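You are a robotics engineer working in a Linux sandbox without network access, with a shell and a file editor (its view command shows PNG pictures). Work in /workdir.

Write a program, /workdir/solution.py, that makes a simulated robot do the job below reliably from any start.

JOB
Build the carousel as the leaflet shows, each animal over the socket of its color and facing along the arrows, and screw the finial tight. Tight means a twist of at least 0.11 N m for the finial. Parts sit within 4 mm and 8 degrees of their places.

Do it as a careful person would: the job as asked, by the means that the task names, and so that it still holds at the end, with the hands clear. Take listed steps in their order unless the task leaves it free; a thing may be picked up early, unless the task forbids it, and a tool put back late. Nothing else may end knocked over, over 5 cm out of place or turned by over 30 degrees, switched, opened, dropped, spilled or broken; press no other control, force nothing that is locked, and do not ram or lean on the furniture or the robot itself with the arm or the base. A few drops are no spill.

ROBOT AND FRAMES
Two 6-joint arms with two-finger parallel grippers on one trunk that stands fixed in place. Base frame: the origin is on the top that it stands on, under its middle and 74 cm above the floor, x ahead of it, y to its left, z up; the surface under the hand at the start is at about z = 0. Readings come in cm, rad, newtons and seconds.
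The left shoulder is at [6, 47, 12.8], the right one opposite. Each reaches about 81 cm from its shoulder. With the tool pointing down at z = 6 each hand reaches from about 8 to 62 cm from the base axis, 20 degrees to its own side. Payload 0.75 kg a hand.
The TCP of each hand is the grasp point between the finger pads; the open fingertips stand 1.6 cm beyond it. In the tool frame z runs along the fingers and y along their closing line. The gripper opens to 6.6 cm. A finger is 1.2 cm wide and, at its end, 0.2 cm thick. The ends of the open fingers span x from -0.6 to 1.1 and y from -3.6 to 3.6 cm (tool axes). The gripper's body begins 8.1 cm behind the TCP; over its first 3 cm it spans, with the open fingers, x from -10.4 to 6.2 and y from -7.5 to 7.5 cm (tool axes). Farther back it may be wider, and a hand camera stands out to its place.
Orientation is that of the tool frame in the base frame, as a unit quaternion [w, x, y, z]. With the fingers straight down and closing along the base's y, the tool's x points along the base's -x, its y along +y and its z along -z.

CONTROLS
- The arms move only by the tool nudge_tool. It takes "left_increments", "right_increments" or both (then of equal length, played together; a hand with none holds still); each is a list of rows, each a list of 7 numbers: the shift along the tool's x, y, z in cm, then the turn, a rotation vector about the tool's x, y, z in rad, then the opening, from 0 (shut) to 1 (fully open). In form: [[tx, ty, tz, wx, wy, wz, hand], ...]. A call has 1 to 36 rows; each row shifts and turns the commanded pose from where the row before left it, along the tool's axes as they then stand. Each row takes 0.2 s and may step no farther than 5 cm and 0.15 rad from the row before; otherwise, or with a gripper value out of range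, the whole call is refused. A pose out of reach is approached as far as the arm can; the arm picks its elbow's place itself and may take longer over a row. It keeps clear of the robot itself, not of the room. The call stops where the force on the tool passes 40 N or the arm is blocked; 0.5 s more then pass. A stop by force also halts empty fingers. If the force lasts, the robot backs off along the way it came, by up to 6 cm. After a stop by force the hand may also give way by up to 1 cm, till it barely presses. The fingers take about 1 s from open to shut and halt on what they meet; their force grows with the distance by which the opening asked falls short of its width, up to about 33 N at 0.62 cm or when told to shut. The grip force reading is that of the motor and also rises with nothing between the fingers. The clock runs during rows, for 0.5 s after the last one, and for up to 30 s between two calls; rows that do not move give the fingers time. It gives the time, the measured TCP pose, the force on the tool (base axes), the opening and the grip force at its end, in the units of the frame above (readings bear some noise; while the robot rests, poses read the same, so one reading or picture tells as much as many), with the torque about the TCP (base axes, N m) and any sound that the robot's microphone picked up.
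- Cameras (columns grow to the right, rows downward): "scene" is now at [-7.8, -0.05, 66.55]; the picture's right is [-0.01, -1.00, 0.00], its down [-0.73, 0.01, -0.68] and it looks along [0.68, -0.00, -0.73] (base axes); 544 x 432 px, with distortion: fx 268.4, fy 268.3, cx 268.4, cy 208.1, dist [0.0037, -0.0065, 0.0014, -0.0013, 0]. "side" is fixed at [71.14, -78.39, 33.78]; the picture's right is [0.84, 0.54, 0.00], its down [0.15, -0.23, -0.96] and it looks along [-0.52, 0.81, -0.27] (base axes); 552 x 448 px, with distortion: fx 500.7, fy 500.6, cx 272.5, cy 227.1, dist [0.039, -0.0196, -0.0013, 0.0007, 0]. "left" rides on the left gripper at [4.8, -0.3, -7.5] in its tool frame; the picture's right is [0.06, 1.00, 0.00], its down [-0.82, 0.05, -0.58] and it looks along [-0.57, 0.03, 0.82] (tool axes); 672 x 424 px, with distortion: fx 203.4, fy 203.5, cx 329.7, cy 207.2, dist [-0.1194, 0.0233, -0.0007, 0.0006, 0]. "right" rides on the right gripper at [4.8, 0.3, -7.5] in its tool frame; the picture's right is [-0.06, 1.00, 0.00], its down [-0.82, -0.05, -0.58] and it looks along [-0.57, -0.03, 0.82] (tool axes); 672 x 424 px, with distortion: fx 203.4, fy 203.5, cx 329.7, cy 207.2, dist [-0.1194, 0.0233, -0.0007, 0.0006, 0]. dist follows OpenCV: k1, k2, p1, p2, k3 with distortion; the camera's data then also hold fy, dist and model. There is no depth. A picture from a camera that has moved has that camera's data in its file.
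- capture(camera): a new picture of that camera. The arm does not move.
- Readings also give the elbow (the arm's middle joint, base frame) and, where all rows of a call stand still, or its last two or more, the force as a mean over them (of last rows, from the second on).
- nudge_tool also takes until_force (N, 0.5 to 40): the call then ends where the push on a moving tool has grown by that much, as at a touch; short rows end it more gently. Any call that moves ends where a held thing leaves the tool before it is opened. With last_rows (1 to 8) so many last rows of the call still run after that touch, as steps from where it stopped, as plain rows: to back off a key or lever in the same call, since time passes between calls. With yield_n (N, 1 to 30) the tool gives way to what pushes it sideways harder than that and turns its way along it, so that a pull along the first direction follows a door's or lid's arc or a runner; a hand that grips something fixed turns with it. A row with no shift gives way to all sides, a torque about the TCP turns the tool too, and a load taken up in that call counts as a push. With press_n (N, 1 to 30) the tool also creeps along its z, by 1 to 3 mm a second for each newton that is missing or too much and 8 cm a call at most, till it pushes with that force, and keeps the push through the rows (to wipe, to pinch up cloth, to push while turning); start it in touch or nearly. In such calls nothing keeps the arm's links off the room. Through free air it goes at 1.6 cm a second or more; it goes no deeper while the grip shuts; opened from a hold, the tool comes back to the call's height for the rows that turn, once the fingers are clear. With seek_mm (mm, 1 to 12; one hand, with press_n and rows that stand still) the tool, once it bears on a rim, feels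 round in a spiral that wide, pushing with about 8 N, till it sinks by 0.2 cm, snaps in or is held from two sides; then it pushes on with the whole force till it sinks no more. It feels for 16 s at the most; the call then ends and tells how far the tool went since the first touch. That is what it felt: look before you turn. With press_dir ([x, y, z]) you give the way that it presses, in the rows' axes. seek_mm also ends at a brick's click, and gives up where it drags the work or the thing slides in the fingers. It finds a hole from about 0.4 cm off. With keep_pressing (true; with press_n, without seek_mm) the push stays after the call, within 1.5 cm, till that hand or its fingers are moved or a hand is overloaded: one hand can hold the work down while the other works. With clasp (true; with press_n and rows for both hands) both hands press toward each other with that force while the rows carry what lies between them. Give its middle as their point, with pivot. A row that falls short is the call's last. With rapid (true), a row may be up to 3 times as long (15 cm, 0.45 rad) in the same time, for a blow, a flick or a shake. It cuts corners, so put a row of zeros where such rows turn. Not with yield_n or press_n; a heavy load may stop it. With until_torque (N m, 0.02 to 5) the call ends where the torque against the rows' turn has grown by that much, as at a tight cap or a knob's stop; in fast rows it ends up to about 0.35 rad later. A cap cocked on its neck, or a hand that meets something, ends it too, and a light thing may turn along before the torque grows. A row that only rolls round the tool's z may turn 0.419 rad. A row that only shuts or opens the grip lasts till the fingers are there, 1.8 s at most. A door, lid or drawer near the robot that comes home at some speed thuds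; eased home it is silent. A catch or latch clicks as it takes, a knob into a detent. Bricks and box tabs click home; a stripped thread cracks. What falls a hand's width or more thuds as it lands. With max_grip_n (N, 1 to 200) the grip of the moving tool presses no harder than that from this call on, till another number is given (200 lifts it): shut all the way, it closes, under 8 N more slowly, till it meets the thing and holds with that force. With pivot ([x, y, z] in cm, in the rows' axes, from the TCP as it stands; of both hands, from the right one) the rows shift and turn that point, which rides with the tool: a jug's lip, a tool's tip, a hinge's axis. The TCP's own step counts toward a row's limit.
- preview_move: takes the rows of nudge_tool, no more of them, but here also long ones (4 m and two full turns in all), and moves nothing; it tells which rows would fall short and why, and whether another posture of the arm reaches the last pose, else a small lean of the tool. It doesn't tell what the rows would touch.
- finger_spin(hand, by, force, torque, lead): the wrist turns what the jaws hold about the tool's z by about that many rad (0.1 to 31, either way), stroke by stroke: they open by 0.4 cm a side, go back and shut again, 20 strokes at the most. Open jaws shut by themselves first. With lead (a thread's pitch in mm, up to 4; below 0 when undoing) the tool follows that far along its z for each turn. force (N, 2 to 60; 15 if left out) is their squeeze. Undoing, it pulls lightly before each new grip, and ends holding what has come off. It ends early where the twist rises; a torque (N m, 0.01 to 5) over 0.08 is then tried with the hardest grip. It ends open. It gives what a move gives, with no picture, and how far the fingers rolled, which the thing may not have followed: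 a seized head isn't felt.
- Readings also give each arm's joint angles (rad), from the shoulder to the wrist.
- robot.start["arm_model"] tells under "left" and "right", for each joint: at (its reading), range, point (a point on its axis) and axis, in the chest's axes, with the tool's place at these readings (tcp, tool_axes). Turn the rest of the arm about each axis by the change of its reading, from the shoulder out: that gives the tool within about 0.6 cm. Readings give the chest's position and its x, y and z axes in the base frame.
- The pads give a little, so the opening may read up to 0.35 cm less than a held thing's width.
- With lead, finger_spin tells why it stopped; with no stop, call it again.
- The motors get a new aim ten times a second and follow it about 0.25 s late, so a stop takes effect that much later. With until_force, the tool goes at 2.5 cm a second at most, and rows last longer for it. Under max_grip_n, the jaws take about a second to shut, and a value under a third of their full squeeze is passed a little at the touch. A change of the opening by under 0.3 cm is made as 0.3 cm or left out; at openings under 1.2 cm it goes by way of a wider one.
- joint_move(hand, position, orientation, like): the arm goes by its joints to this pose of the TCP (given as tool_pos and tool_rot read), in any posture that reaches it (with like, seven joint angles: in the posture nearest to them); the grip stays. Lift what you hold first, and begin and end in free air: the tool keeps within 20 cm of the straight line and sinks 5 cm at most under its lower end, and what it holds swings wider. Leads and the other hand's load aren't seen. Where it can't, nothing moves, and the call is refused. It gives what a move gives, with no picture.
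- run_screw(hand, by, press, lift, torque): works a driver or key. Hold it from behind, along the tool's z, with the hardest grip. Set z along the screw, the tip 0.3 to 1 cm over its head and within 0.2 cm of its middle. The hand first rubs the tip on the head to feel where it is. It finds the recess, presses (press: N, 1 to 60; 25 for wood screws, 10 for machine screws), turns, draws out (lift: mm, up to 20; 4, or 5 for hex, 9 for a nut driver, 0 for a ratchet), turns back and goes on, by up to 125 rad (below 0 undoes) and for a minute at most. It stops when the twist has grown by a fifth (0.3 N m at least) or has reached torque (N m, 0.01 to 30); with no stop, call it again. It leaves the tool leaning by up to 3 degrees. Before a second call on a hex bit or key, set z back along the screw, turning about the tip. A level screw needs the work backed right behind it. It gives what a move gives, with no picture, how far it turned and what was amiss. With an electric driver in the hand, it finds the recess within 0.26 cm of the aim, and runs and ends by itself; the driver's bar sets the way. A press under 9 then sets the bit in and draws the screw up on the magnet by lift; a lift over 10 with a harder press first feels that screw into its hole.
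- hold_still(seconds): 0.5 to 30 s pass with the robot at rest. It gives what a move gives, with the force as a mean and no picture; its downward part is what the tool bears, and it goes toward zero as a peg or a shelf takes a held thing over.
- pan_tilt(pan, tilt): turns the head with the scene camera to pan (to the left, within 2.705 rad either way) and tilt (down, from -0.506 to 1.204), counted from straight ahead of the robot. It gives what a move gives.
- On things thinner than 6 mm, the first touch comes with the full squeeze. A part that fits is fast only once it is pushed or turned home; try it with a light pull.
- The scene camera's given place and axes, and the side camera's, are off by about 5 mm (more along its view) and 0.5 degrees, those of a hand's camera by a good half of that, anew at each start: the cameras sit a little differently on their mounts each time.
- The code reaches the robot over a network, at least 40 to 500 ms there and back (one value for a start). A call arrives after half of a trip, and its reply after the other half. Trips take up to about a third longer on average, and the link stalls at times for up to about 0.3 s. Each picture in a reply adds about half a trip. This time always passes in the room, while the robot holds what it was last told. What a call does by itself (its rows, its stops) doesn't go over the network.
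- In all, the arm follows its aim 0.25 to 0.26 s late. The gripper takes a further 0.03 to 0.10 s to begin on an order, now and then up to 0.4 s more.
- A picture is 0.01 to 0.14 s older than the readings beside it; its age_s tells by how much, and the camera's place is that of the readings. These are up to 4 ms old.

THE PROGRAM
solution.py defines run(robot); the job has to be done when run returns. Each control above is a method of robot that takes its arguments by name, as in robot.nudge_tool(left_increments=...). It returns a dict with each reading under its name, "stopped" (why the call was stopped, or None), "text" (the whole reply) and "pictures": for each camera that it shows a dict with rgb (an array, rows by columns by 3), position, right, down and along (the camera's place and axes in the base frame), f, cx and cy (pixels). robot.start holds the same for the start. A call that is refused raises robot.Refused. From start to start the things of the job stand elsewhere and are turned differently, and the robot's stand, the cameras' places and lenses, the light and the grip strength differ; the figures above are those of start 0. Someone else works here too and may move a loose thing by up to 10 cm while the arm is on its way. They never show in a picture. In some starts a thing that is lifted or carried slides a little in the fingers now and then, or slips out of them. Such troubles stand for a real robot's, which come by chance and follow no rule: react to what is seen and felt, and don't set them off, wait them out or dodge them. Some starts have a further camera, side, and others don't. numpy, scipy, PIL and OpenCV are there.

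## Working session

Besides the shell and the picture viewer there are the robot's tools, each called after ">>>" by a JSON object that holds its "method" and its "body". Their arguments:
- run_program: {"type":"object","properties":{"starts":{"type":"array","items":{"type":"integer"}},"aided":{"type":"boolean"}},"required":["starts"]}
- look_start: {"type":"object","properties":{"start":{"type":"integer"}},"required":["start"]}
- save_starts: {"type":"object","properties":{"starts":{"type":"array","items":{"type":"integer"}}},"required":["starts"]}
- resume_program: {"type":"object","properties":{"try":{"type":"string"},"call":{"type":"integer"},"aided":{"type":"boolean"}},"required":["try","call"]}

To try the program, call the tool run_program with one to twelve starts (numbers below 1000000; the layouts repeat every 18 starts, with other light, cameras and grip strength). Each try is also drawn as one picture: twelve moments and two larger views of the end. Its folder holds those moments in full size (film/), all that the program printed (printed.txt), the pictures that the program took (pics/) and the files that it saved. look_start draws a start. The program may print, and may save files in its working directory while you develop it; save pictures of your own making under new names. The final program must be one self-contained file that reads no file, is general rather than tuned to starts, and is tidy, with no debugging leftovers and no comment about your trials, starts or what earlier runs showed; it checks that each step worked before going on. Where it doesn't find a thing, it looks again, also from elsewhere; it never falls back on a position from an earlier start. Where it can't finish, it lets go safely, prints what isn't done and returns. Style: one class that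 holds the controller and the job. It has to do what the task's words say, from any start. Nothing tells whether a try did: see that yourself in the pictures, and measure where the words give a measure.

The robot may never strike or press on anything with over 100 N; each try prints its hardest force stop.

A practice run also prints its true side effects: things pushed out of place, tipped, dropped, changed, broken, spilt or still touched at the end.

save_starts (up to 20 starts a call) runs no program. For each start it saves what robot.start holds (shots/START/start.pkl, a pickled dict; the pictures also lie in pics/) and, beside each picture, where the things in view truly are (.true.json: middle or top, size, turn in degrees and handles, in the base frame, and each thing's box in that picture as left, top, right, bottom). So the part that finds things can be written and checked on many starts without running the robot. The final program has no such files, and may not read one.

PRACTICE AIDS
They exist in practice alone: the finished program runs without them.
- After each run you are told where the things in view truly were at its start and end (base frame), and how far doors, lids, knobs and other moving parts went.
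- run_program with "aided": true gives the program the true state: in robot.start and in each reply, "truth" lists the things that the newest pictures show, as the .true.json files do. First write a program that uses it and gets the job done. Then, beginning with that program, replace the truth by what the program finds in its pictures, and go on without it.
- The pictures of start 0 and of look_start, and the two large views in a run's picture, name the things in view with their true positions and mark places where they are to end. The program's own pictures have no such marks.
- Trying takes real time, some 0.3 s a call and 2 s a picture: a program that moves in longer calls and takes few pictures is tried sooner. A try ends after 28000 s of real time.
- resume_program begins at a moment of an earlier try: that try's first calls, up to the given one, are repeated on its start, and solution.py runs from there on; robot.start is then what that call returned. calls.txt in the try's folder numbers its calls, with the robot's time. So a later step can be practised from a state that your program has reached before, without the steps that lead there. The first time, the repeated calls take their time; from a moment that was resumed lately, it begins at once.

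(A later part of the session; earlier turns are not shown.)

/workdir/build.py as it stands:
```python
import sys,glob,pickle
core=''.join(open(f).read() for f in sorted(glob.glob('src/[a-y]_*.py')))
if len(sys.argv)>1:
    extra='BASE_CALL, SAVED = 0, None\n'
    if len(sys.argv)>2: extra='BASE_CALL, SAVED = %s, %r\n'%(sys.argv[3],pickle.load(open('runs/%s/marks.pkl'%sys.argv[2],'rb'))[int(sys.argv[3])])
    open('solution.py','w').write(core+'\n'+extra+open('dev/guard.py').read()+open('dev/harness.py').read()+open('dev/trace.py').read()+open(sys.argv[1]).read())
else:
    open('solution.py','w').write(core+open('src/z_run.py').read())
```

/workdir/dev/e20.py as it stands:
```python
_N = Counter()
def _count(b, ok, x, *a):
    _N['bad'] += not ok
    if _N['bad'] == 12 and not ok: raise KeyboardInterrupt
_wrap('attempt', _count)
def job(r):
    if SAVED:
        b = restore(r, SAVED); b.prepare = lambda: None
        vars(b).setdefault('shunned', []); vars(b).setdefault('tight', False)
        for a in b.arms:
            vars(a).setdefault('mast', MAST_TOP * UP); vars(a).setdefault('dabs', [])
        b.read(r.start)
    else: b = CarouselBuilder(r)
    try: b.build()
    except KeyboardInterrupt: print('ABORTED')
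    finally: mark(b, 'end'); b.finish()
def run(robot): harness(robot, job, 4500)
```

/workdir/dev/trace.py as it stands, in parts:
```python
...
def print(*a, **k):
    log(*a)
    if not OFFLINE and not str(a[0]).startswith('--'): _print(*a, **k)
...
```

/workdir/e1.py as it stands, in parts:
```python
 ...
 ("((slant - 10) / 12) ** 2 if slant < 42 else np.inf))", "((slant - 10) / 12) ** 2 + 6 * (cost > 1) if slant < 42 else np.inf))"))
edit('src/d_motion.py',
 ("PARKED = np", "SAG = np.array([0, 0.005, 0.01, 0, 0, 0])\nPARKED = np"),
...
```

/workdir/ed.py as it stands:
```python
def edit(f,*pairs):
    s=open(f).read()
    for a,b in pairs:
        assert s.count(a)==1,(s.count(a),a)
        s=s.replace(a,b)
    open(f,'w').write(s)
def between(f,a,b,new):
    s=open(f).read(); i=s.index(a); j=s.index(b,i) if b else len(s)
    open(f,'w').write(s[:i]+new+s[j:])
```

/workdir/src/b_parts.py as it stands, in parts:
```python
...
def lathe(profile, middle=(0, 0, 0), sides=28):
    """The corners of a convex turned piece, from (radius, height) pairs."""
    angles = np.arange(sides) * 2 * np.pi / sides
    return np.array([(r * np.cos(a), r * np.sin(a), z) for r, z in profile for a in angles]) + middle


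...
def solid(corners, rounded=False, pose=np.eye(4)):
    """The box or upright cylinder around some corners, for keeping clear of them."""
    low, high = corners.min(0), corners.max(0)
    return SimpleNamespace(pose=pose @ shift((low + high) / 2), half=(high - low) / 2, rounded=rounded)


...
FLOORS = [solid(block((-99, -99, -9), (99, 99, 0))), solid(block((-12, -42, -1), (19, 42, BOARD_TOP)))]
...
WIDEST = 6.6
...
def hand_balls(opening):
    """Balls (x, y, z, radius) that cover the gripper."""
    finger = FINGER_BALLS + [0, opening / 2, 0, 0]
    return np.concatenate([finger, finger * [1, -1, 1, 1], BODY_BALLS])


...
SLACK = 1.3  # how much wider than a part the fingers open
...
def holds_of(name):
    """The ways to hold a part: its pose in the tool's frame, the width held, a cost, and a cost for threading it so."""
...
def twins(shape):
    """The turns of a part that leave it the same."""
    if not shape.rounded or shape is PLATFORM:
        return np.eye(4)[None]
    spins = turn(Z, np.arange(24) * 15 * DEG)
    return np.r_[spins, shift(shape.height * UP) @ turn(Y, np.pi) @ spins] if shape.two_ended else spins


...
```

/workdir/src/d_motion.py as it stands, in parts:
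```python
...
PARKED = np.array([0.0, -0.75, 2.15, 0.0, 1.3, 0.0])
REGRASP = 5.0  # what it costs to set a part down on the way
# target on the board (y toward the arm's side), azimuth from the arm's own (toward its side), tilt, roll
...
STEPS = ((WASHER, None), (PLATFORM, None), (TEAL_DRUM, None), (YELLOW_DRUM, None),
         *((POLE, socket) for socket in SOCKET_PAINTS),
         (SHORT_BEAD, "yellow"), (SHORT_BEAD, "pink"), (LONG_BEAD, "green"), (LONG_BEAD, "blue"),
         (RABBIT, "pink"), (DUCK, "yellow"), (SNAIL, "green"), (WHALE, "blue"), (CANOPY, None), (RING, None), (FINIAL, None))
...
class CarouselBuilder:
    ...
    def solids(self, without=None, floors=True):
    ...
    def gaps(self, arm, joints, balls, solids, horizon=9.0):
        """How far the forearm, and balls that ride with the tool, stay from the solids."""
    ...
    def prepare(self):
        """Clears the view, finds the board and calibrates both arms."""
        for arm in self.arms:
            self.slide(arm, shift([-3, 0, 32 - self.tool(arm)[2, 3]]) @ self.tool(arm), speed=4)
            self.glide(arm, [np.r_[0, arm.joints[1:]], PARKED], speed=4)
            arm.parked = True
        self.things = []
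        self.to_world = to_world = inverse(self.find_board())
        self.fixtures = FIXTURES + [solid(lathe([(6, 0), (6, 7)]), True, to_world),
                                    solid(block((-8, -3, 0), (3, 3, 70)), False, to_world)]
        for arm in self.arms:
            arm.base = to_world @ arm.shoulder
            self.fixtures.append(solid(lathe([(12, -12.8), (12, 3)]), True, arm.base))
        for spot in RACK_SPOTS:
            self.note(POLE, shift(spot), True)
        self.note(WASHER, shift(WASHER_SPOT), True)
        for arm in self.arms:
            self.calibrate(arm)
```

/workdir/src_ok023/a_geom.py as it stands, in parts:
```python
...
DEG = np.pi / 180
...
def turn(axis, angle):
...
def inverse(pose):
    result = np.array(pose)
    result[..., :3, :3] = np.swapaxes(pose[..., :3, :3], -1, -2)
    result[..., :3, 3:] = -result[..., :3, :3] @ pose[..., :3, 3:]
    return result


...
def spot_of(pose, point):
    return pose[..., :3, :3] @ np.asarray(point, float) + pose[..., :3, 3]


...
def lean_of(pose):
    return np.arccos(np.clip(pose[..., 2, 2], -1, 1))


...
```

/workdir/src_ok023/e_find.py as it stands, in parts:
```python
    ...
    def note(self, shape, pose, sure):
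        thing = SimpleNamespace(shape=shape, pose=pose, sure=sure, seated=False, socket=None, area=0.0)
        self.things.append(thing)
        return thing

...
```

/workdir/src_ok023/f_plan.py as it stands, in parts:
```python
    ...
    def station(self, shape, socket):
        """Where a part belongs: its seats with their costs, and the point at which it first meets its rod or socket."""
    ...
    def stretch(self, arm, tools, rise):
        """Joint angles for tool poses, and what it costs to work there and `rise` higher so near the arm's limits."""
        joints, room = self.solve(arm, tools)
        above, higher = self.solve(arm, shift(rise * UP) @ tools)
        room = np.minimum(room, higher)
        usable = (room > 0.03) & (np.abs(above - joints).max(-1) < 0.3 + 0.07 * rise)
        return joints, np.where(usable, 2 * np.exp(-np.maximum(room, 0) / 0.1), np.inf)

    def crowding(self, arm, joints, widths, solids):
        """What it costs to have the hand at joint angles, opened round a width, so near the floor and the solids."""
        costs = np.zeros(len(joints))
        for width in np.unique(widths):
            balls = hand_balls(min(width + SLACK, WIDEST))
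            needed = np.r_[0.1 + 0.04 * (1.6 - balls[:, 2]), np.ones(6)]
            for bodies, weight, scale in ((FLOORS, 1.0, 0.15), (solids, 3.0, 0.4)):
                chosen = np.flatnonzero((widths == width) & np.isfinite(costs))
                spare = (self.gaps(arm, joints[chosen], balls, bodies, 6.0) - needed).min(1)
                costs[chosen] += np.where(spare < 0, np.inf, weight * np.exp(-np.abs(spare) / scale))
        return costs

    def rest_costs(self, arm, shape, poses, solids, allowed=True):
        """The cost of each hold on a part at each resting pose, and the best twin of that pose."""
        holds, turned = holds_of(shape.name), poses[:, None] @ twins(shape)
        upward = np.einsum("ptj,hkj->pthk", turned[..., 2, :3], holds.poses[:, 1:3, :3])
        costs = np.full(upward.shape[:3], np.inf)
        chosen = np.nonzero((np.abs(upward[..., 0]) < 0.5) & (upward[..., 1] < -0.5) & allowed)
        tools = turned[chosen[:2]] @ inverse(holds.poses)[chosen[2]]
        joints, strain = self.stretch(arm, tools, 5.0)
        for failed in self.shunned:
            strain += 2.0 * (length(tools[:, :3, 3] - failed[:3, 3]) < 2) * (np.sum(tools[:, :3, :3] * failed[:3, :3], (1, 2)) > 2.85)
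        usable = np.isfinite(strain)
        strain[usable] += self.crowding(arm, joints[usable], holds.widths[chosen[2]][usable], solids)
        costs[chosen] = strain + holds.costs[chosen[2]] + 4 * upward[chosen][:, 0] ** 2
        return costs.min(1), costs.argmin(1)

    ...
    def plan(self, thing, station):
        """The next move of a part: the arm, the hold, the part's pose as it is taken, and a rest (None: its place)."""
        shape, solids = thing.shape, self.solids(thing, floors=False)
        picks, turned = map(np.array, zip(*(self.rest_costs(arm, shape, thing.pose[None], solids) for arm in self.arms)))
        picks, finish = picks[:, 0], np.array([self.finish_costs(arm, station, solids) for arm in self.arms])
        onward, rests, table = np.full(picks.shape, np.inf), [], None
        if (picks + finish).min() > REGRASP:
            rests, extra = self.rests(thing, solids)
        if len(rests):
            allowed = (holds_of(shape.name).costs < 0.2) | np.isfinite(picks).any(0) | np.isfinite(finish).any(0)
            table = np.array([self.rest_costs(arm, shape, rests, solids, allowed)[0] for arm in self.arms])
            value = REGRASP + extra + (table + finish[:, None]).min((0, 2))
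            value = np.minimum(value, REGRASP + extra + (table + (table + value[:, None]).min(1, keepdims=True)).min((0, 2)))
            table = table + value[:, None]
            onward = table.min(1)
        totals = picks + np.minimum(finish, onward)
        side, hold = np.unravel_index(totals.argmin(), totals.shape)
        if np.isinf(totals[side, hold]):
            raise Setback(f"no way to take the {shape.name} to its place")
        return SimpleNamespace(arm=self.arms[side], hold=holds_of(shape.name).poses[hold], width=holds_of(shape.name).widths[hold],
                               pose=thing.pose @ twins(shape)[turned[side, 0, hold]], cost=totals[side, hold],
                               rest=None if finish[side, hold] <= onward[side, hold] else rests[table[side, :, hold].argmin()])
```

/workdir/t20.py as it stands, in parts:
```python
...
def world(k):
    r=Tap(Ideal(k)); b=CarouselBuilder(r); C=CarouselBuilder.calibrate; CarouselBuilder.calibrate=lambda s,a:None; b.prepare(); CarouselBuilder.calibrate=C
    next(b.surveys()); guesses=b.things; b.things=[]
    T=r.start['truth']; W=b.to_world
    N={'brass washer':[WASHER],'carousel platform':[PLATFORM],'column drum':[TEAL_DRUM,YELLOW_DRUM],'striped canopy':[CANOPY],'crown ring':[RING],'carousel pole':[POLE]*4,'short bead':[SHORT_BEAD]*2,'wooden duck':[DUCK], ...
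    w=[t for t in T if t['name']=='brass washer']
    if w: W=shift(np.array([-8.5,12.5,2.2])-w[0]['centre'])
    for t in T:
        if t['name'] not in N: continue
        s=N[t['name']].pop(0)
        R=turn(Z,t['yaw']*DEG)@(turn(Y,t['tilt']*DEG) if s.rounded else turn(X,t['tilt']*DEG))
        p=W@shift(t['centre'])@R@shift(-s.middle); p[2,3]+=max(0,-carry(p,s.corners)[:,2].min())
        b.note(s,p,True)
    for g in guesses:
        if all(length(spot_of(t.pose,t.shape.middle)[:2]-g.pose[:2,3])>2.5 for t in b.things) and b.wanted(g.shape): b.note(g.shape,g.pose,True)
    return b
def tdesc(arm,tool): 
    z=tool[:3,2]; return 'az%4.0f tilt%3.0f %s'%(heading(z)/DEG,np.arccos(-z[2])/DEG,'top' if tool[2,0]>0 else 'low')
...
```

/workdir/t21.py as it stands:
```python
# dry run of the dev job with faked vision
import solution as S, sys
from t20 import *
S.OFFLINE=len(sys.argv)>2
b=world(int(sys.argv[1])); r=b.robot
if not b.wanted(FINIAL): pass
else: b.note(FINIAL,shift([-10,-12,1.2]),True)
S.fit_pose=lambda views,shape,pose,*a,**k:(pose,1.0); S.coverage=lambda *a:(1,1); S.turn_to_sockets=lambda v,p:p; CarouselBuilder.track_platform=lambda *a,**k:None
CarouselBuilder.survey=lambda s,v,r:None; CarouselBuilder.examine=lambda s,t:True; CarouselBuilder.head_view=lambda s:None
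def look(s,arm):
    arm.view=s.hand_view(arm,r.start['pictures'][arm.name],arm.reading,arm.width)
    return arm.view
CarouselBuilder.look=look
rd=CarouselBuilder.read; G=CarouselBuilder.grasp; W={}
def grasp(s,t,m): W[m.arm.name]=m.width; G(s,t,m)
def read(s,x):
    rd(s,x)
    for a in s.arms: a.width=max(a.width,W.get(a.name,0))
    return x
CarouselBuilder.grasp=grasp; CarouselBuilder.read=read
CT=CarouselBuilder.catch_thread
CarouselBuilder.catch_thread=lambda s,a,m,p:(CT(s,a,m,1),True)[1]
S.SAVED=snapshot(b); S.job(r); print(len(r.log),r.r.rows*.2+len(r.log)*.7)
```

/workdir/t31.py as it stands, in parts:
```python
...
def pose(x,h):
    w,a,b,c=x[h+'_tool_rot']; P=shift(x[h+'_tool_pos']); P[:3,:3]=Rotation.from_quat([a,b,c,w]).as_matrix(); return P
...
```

View /workdir/v/fails.png

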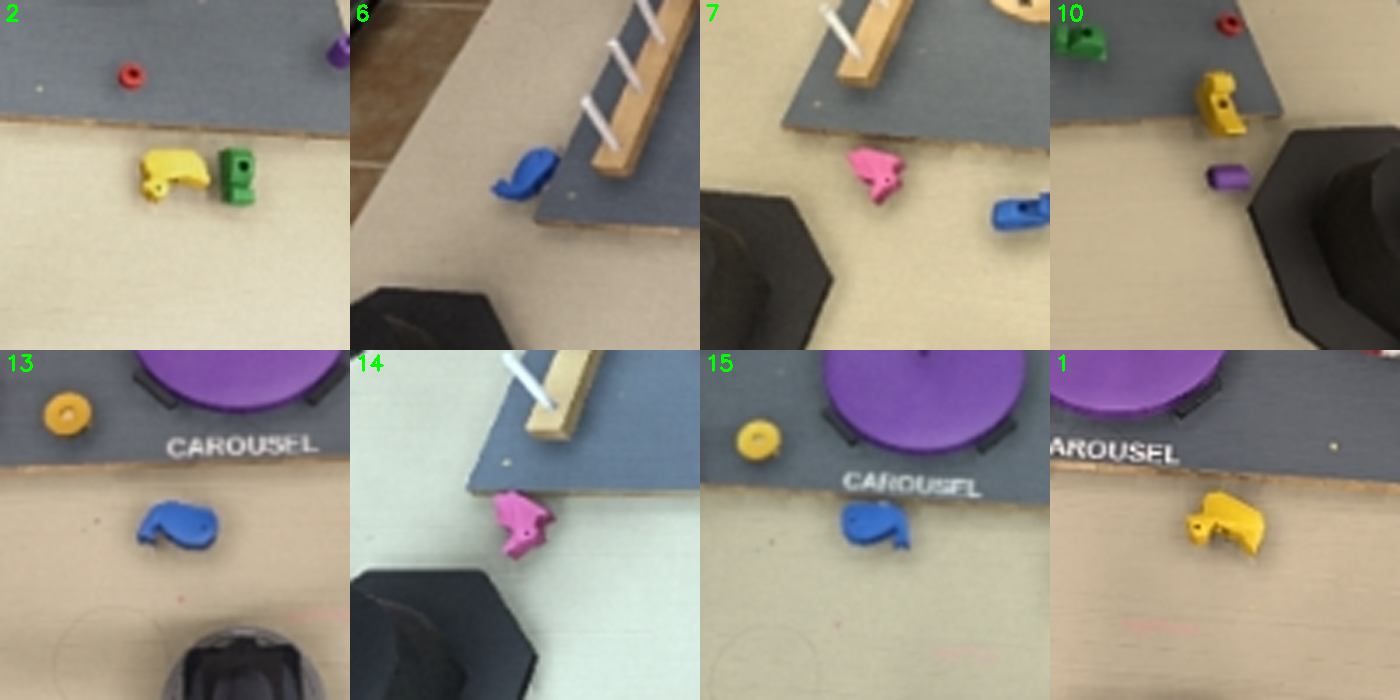

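```bash
cd /workdir && cat > t48.py <<'EOF'
# why is a pick impossible
from t20 import *
def prep(k,name):
    b=world(k)
    for shape,socket in STEPS:
        st=b.station(shape,socket); c=[t for t in b.things if t.shape is shape and not t.seated]
        if shape.name==name: return b,max(c,key=lambda t:lean_of(t.pose)),st
        th=c[0] if c else b.note(shape,st.seats[0],True)
        th.pose=st.seats[0]; th.seated=True; th.socket=socket
def why(k,name):
    b,th,st=prep(k,name); shape=th.shape; H=holds_of(name); solids=b.solids(th,False)
    print('==',k,name,th.pose[:3,3].round(1),'mid',spot_of(th.pose,shape.middle).round(1),'z->',th.pose[:3,2].round(2))
    tools=(th.pose@twins(shape))[:,None]@inverse(H.poses); W=np.tile(H.widths,(len(tools),1)).ravel(); tools=tools.reshape(-1,4,4)
    ok=(np.abs(tools[:,2,1])<.5)&(tools[:,2,2]<-.5)
    for arm in b.arms:
        j,c=b.stretch(arm,tools,5.0); r=ok&np.isfinite(c)
        for w in np.unique(W[ok]):
            i=np.flatnonzero(r&(W==w)); txt='%s w%.2f holds %d reach %d'%(arm.name,w,(ok&(W==w)).sum(),len(i))
            if len(i):
                balls=hand_balls(min(w+SLACK,WIDEST)); need=np.r_[0.1+0.04*(1.6-balls[:,2]),np.ones(6)]
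                G=np.array([(b.gaps(arm,j[i],balls,[s],6.0)-need).min(1) for s in FLOORS+solids]); m=G.min(0); n=m.argmax()
                txt+=' free %d best %.2f by %d at %s %s'%((m>0).sum(),m[n],G[:,n].argmin(),(FLOORS+solids)[G[:,n].argmin()].pose[:3,3].round(),tdesc(arm,tools[i[n]]))
            print('  ',txt)
if __name__=='__main__':
  for a in sys.argv[1:]:
    k,n=a.split(':'); why(int(k),n)
EOF
timeout 550 python3 t48.py 2:duck 6:whale 7:rabbit "10:long bead" 13:whale 14:rabbit 15:whale 1:duck
```

```text
== 2 duck [-18.  -25.9   0.8] mid [-16.2 -25.8   0.8] z-> [1.   0.05 0.  ]
   left w2.15 holds 44 reach 0
   left w5.10 holds 73 reach 0
   right w2.15 holds 44 reach 44 free 23 best 0.35 by 0 at [ 0.  0. -4.] az-150 tilt  0 top
   right w5.10 holds 73 reach 73 free 0 best -0.13 by 44 at [-17. -31.   2.] az-177 tilt 23 top
== 6 whale [-7.1 45.8  0.8] mid [-7.6 44.4  0.8] z-> [-0.36 -0.93  0.  ]
   left w2.75 holds 90 reach 60 free 0 best -0.22 by 1 at [4. 0. 0.] az -21 tilt 15 low
   left w5.15 holds 90 reach 90 free 13 best 0.23 by 0 at [ 0.  0. -4.] az-111 tilt 15 top
   right w2.75 holds 90 reach 0
   right w5.15 holds 90 reach 0
== 7 rabbit [-13.8  32.    0.8] mid [-15.7  32.3   0.8] z-> [-0.99  0.16  0.  ]
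   left w2.35 holds 60 reach 60 free 1 best 0.16 by 0 at [ 0.  0. -4.] az  81 tilt 30 low
   left w5.10 holds 90 reach 90 free 6 best 0.23 by 0 at [ 0.  0. -4.] az 171 tilt 15 top
   right w2.35 holds 60 reach 0
   right w5.10 holds 90 reach 0
== 10 long bead [-15.6 -35.3   1. ] mid [-17.  -35.3   1. ] z-> [-1.   -0.03  0.  ]
   left w1.90 holds 660 reach 0
   right w1.90 holds 660 reach 582 free 0 best -0.44 by 15 at [-23. -47.   8.] az-116 tilt 33 low
== 13 whale [-15.3   4.4   0.8] mid [-16.8   4.7   0.8] z-> [-0.97  0.24  0.  ]
   left w2.75 holds 90 reach 80 free 25 best 0.35 by 0 at [ 0.  0. -4.] az  13 tilt  0 top
   left w5.15 holds 90 reach 90 free 13 best 0.35 by 0 at [ 0.  0. -4.] az  13 tilt  0 top
   right w2.75 holds 90 reach 45 free 11 best 0.35 by 0 at [ 0.  0. -4.] az-104 tilt  0 top
   right w5.15 holds 90 reach 90 free 11 best 0.35 by 0 at [ 0.  0. -4.] az  13 tilt  0 top
== 14 rabbit [-13.1  36.4   0.8] mid [-14.8  37.2   0.8] z-> [-0.91  0.42  0.  ]
   left w2.35 holds 60 reach 60 free 0 best -1.79 by 14 at [-29.  42.   8.] az-115 tilt 52 low
   left w5.10 holds 90 reach 41 free 0 best -0.11 by 1 at [4. 0. 0.] az 155 tilt 23 top
   right w2.35 holds 60 reach 0
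   right w5.10 holds 90 reach 0
== 15 whale [-15.9   2.4   0.8] mid [-14.4   2.5   0.8] z-> [1.   0.05 0.  ]
   left w2.75 holds 90 reach 84 free 12 best 0.13 by 1 at [4. 0. 0.] az -87 tilt 23 low
   left w5.15 holds 90 reach 90 free 9 best 0.35 by 0 at [ 0.  0. -4.] az -53 tilt  0 top
   right w2.75 holds 90 reach 48 free 0 best -0.45 by 45 at [-6.  0.  9.] az  93 tilt 52 low
   right w5.15 holds 90 reach 60 free 8 best 0.35 by 0 at [ 0.  0. -4.] az -53 tilt  0 top
== 1 duck [-17.6  -7.8   0.8] mid [-15.9  -8.6   0.8] z-> [ 0.91 -0.42  0.  ]
   left w2.15 holds 44 reach 32 free 20 best 0.35 by 0 at [ 0.  0. -4.] az  65 tilt  0 top
   left w5.10 holds 73 reach 50 free 18 best 0.35 by 0 at [ 0.  0. -4.] az -81 tilt  0 top
   right w2.15 holds 44 reach 43 free 23 best 0.35 by 0 at [ 0.  0. -4.] az-178 tilt  0 top
   right w5.10 holds 73 reach 73 free 22 best 0.35 by 0 at [ 0.  0. -4.] az -81 tilt  0 top
```

```bash
cd /workdir && cat > e3.py <<'EOF'
from ed import *
edit('src/d_motion.py',
 ("""            self.fixtures.append(solid(lathe([(12, -12.8), (12, 3)]), True, arm.base))
""", """            self.fixtures += [solid(lathe([(radius, low), (radius, high)]), True, arm.base) for radius, low, high in PEDESTAL]
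"""),
 ("REGRASP = ", "PEDESTAL = ((12, -12.8, -10.5), (10.6, -10.5, -6), (12, -6, 3))  # radii and heights that a hand keeps from a shoulder\nREGRASP = "))
edit('src/f_plan.py',
 ("""    def crowding(self, arm, joints, widths, solids):
        \"\"\"What it costs to have the hand at joint angles, opened round a width, so near the floor and the solids.\"\"\"
""", """    def crowding(self, arm, joints, widths, solids, give=0.0):
        \"\"\"What it costs to have the hand at joint angles, opened round a width, so near the floor and the solids.

        At a high cost, the hand may come nearer by `give` than it should.
        \"\"\"
"""),
 ("np.where(spare < 0, np.inf, weight * np.exp(-np.abs(spare) / scale))", "np.where(spare < -give, np.inf, weight * np.exp(-np.maximum(spare, 0) / scale) + (10 - 40 * spare) * (spare < 0))"),
 ("def rest_costs(self, arm, shape, poses, solids, allowed=True):", "def rest_costs(self, arm, shape, poses, solids, allowed=True, give=0.0):"),
 ("holds.widths[chosen[2]][usable], solids)", "holds.widths[chosen[2]][usable], solids, give)"),
 ("self.rest_costs(arm, shape, thing.pose[None], solids)", "self.rest_costs(arm, shape, thing.pose[None], solids, give=0.5)"),
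 ("""            allowed = (holds_of(shape.name).costs < 0.2) | np.isfinite(picks).any(0) | np.isfinite(finish).any(0)
""", """            allowed = (holds_of(shape.name).costs < 0.2) | np.isfinite(picks).any(0) | np.isfinite(finish).any(0)
            allowed |= not shape.rounded and lean_of(thing.pose) > 0.5
"""))
EOF
python3 e3.py && python3 build.py dev/e20.py && cat > t49.py <<'EOF'
from t48 import *
def chain_(k,name):
    b,th,st=prep(k,name); txt=''; t0=time.time()
    for i in range(5):
        try: p=b.plan(th,st)
        except Setback as e: txt+=' FAIL'; break
        txt+='\n    %.1f [%s w%.1f pick %s'%(p.cost,p.arm.name[0],p.width,tdesc(p.arm,p.pose@inverse(p.hold)))
        if p.rest is None: break
        txt+=' -> rest %s lean %.0f]'%(p.rest[:2,3].round(),lean_of(p.rest)/DEG); th.pose=p.rest
    print(k,name,'%.0fs'%(time.time()-t0),txt,flush=True)
if __name__=='__main__':
  for a in sys.argv[1:]:
    k,n=a.split(':'); chain_(int(k),n)
EOF
timeout 550 python3 t49.py 2:duck 6:whale 7:rabbit "10:long bead" > o1.txt & timeout 550 python3 t49.py 13:whale 14:rabbit 15:whale 1:duck 3:rabbit > o2.txt; wait; cat o1.txt o2.txt
```

```text
2 duck 7s 
    25.6 [r w2.1 pick az-150 tilt  0 top -> rest [-27. -19.] lean 90]
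    13.9 [r w5.1 pick az 150 tilt 45 low -> rest [ -7. -17.] lean 0]
    1.6 [r w1.6 pick az  90 tilt 38 top
6 whale 11s 
    25.9 [l w5.2 pick az-111 tilt 23 low -> rest [-0. 22.] lean 90]
    13.5 [l w5.2 pick az-120 tilt 45 low -> rest [-21.  11.] lean 0]
    1.2 [l w1.6 pick az-120 tilt 38 top
7 rabbit 11s 
    26.0 [l w5.1 pick az 171 tilt 15 top -> rest [ 2. 24.] lean 90]
    13.9 [l w5.1 pick az  30 tilt 45 low -> rest [ 2. 24.] lean 0]
    1.6 [l w1.6 pick az -90 tilt 38 top
10 long bead 2s 
    51.0 [r w1.9 pick az-163 tilt 47 low
13 whale 12s 
    25.3 [r w2.8 pick az-104 tilt  0 top -> rest [ -6. -15.] lean 90]
    13.5 [r w5.2 pick az  -0 tilt 30 top -> rest [ -7. -16.] lean 0]
    1.3 [r w1.6 pick az  90 tilt 38 top
14 rabbit 9s 
    41.8 [l w5.1 pick az 155 tilt 23 top -> rest [ 1. 22.] lean 90]
    13.9 [l w5.1 pick az-120 tilt 45 low -> rest [ 2. 24.] lean 0]
    1.6 [l w1.6 pick az -90 tilt 38 top
15 whale 11s 
    25.3 [l w5.2 pick az -53 tilt  0 top -> rest [ 2. 24.] lean 90]
    13.5 [l w5.2 pick az  30 tilt 45 low -> rest [-21.   8.] lean 0]
    1.2 [l w1.6 pick az-120 tilt 38 top
1 duck 4s 
    13.9 [r w5.1 pick az 155 tilt 38 low -> rest [ -6. -35.] lean 0]
    1.6 [r w1.6 pick az 180 tilt 38 top
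3 rabbit 1s 
    7.9 [l w1.6 pick az-133 tilt 52 low -> rest [ 0. 23.] lean 0]
    1.5 [l w1.6 pick az  60 tilt 38 top
```

```bash
cd /workdir && python3 - <<'EOF'
from ed import *
edit('t20.py',("(turn(Y,t['tilt']*DEG) if s.rounded else turn(X,t['tilt']*DEG))","turn(X,t['tilt']*DEG)"))
EOF
(timeout 550 python3 t49.py "10:long bead" "17:long bead" "0:crown ring" "15:crown ring" "7:finial" > o1.txt 2>&1 & timeout 550 python3 t21.py 0 > o2.txt 2>&1; wait; cat o1.txt; grep -v "^--" o2.txt | tail -12)
```

```text
10 long bead 4s 
    10.0 [r w1.9 pick az -88 tilt 38 top -> rest [ -7. -17.] lean 0]
    1.3 [r w1.9 pick az 150 tilt 15 top
17 long bead 1s 
    1.3 [r w1.9 pick az -69 tilt 38 top
0 crown ring 0s 
    2.6 [r w2.8 pick az 155 tilt  9 top
15 crown ring 0s 
    1.4 [r w2.8 pick az  89 tilt 52 low
7 finial 24s 
    21.1 [r w2.9 pick az  90 tilt 38 top
Setback: the finial is not tight on the ring
Setback: the finial is not tight on the ring
Setback: the finial is not tight on the ring
Setback: the finial is not tight on the ring
Not done: screwing the finial tight
2134 3697.8
```

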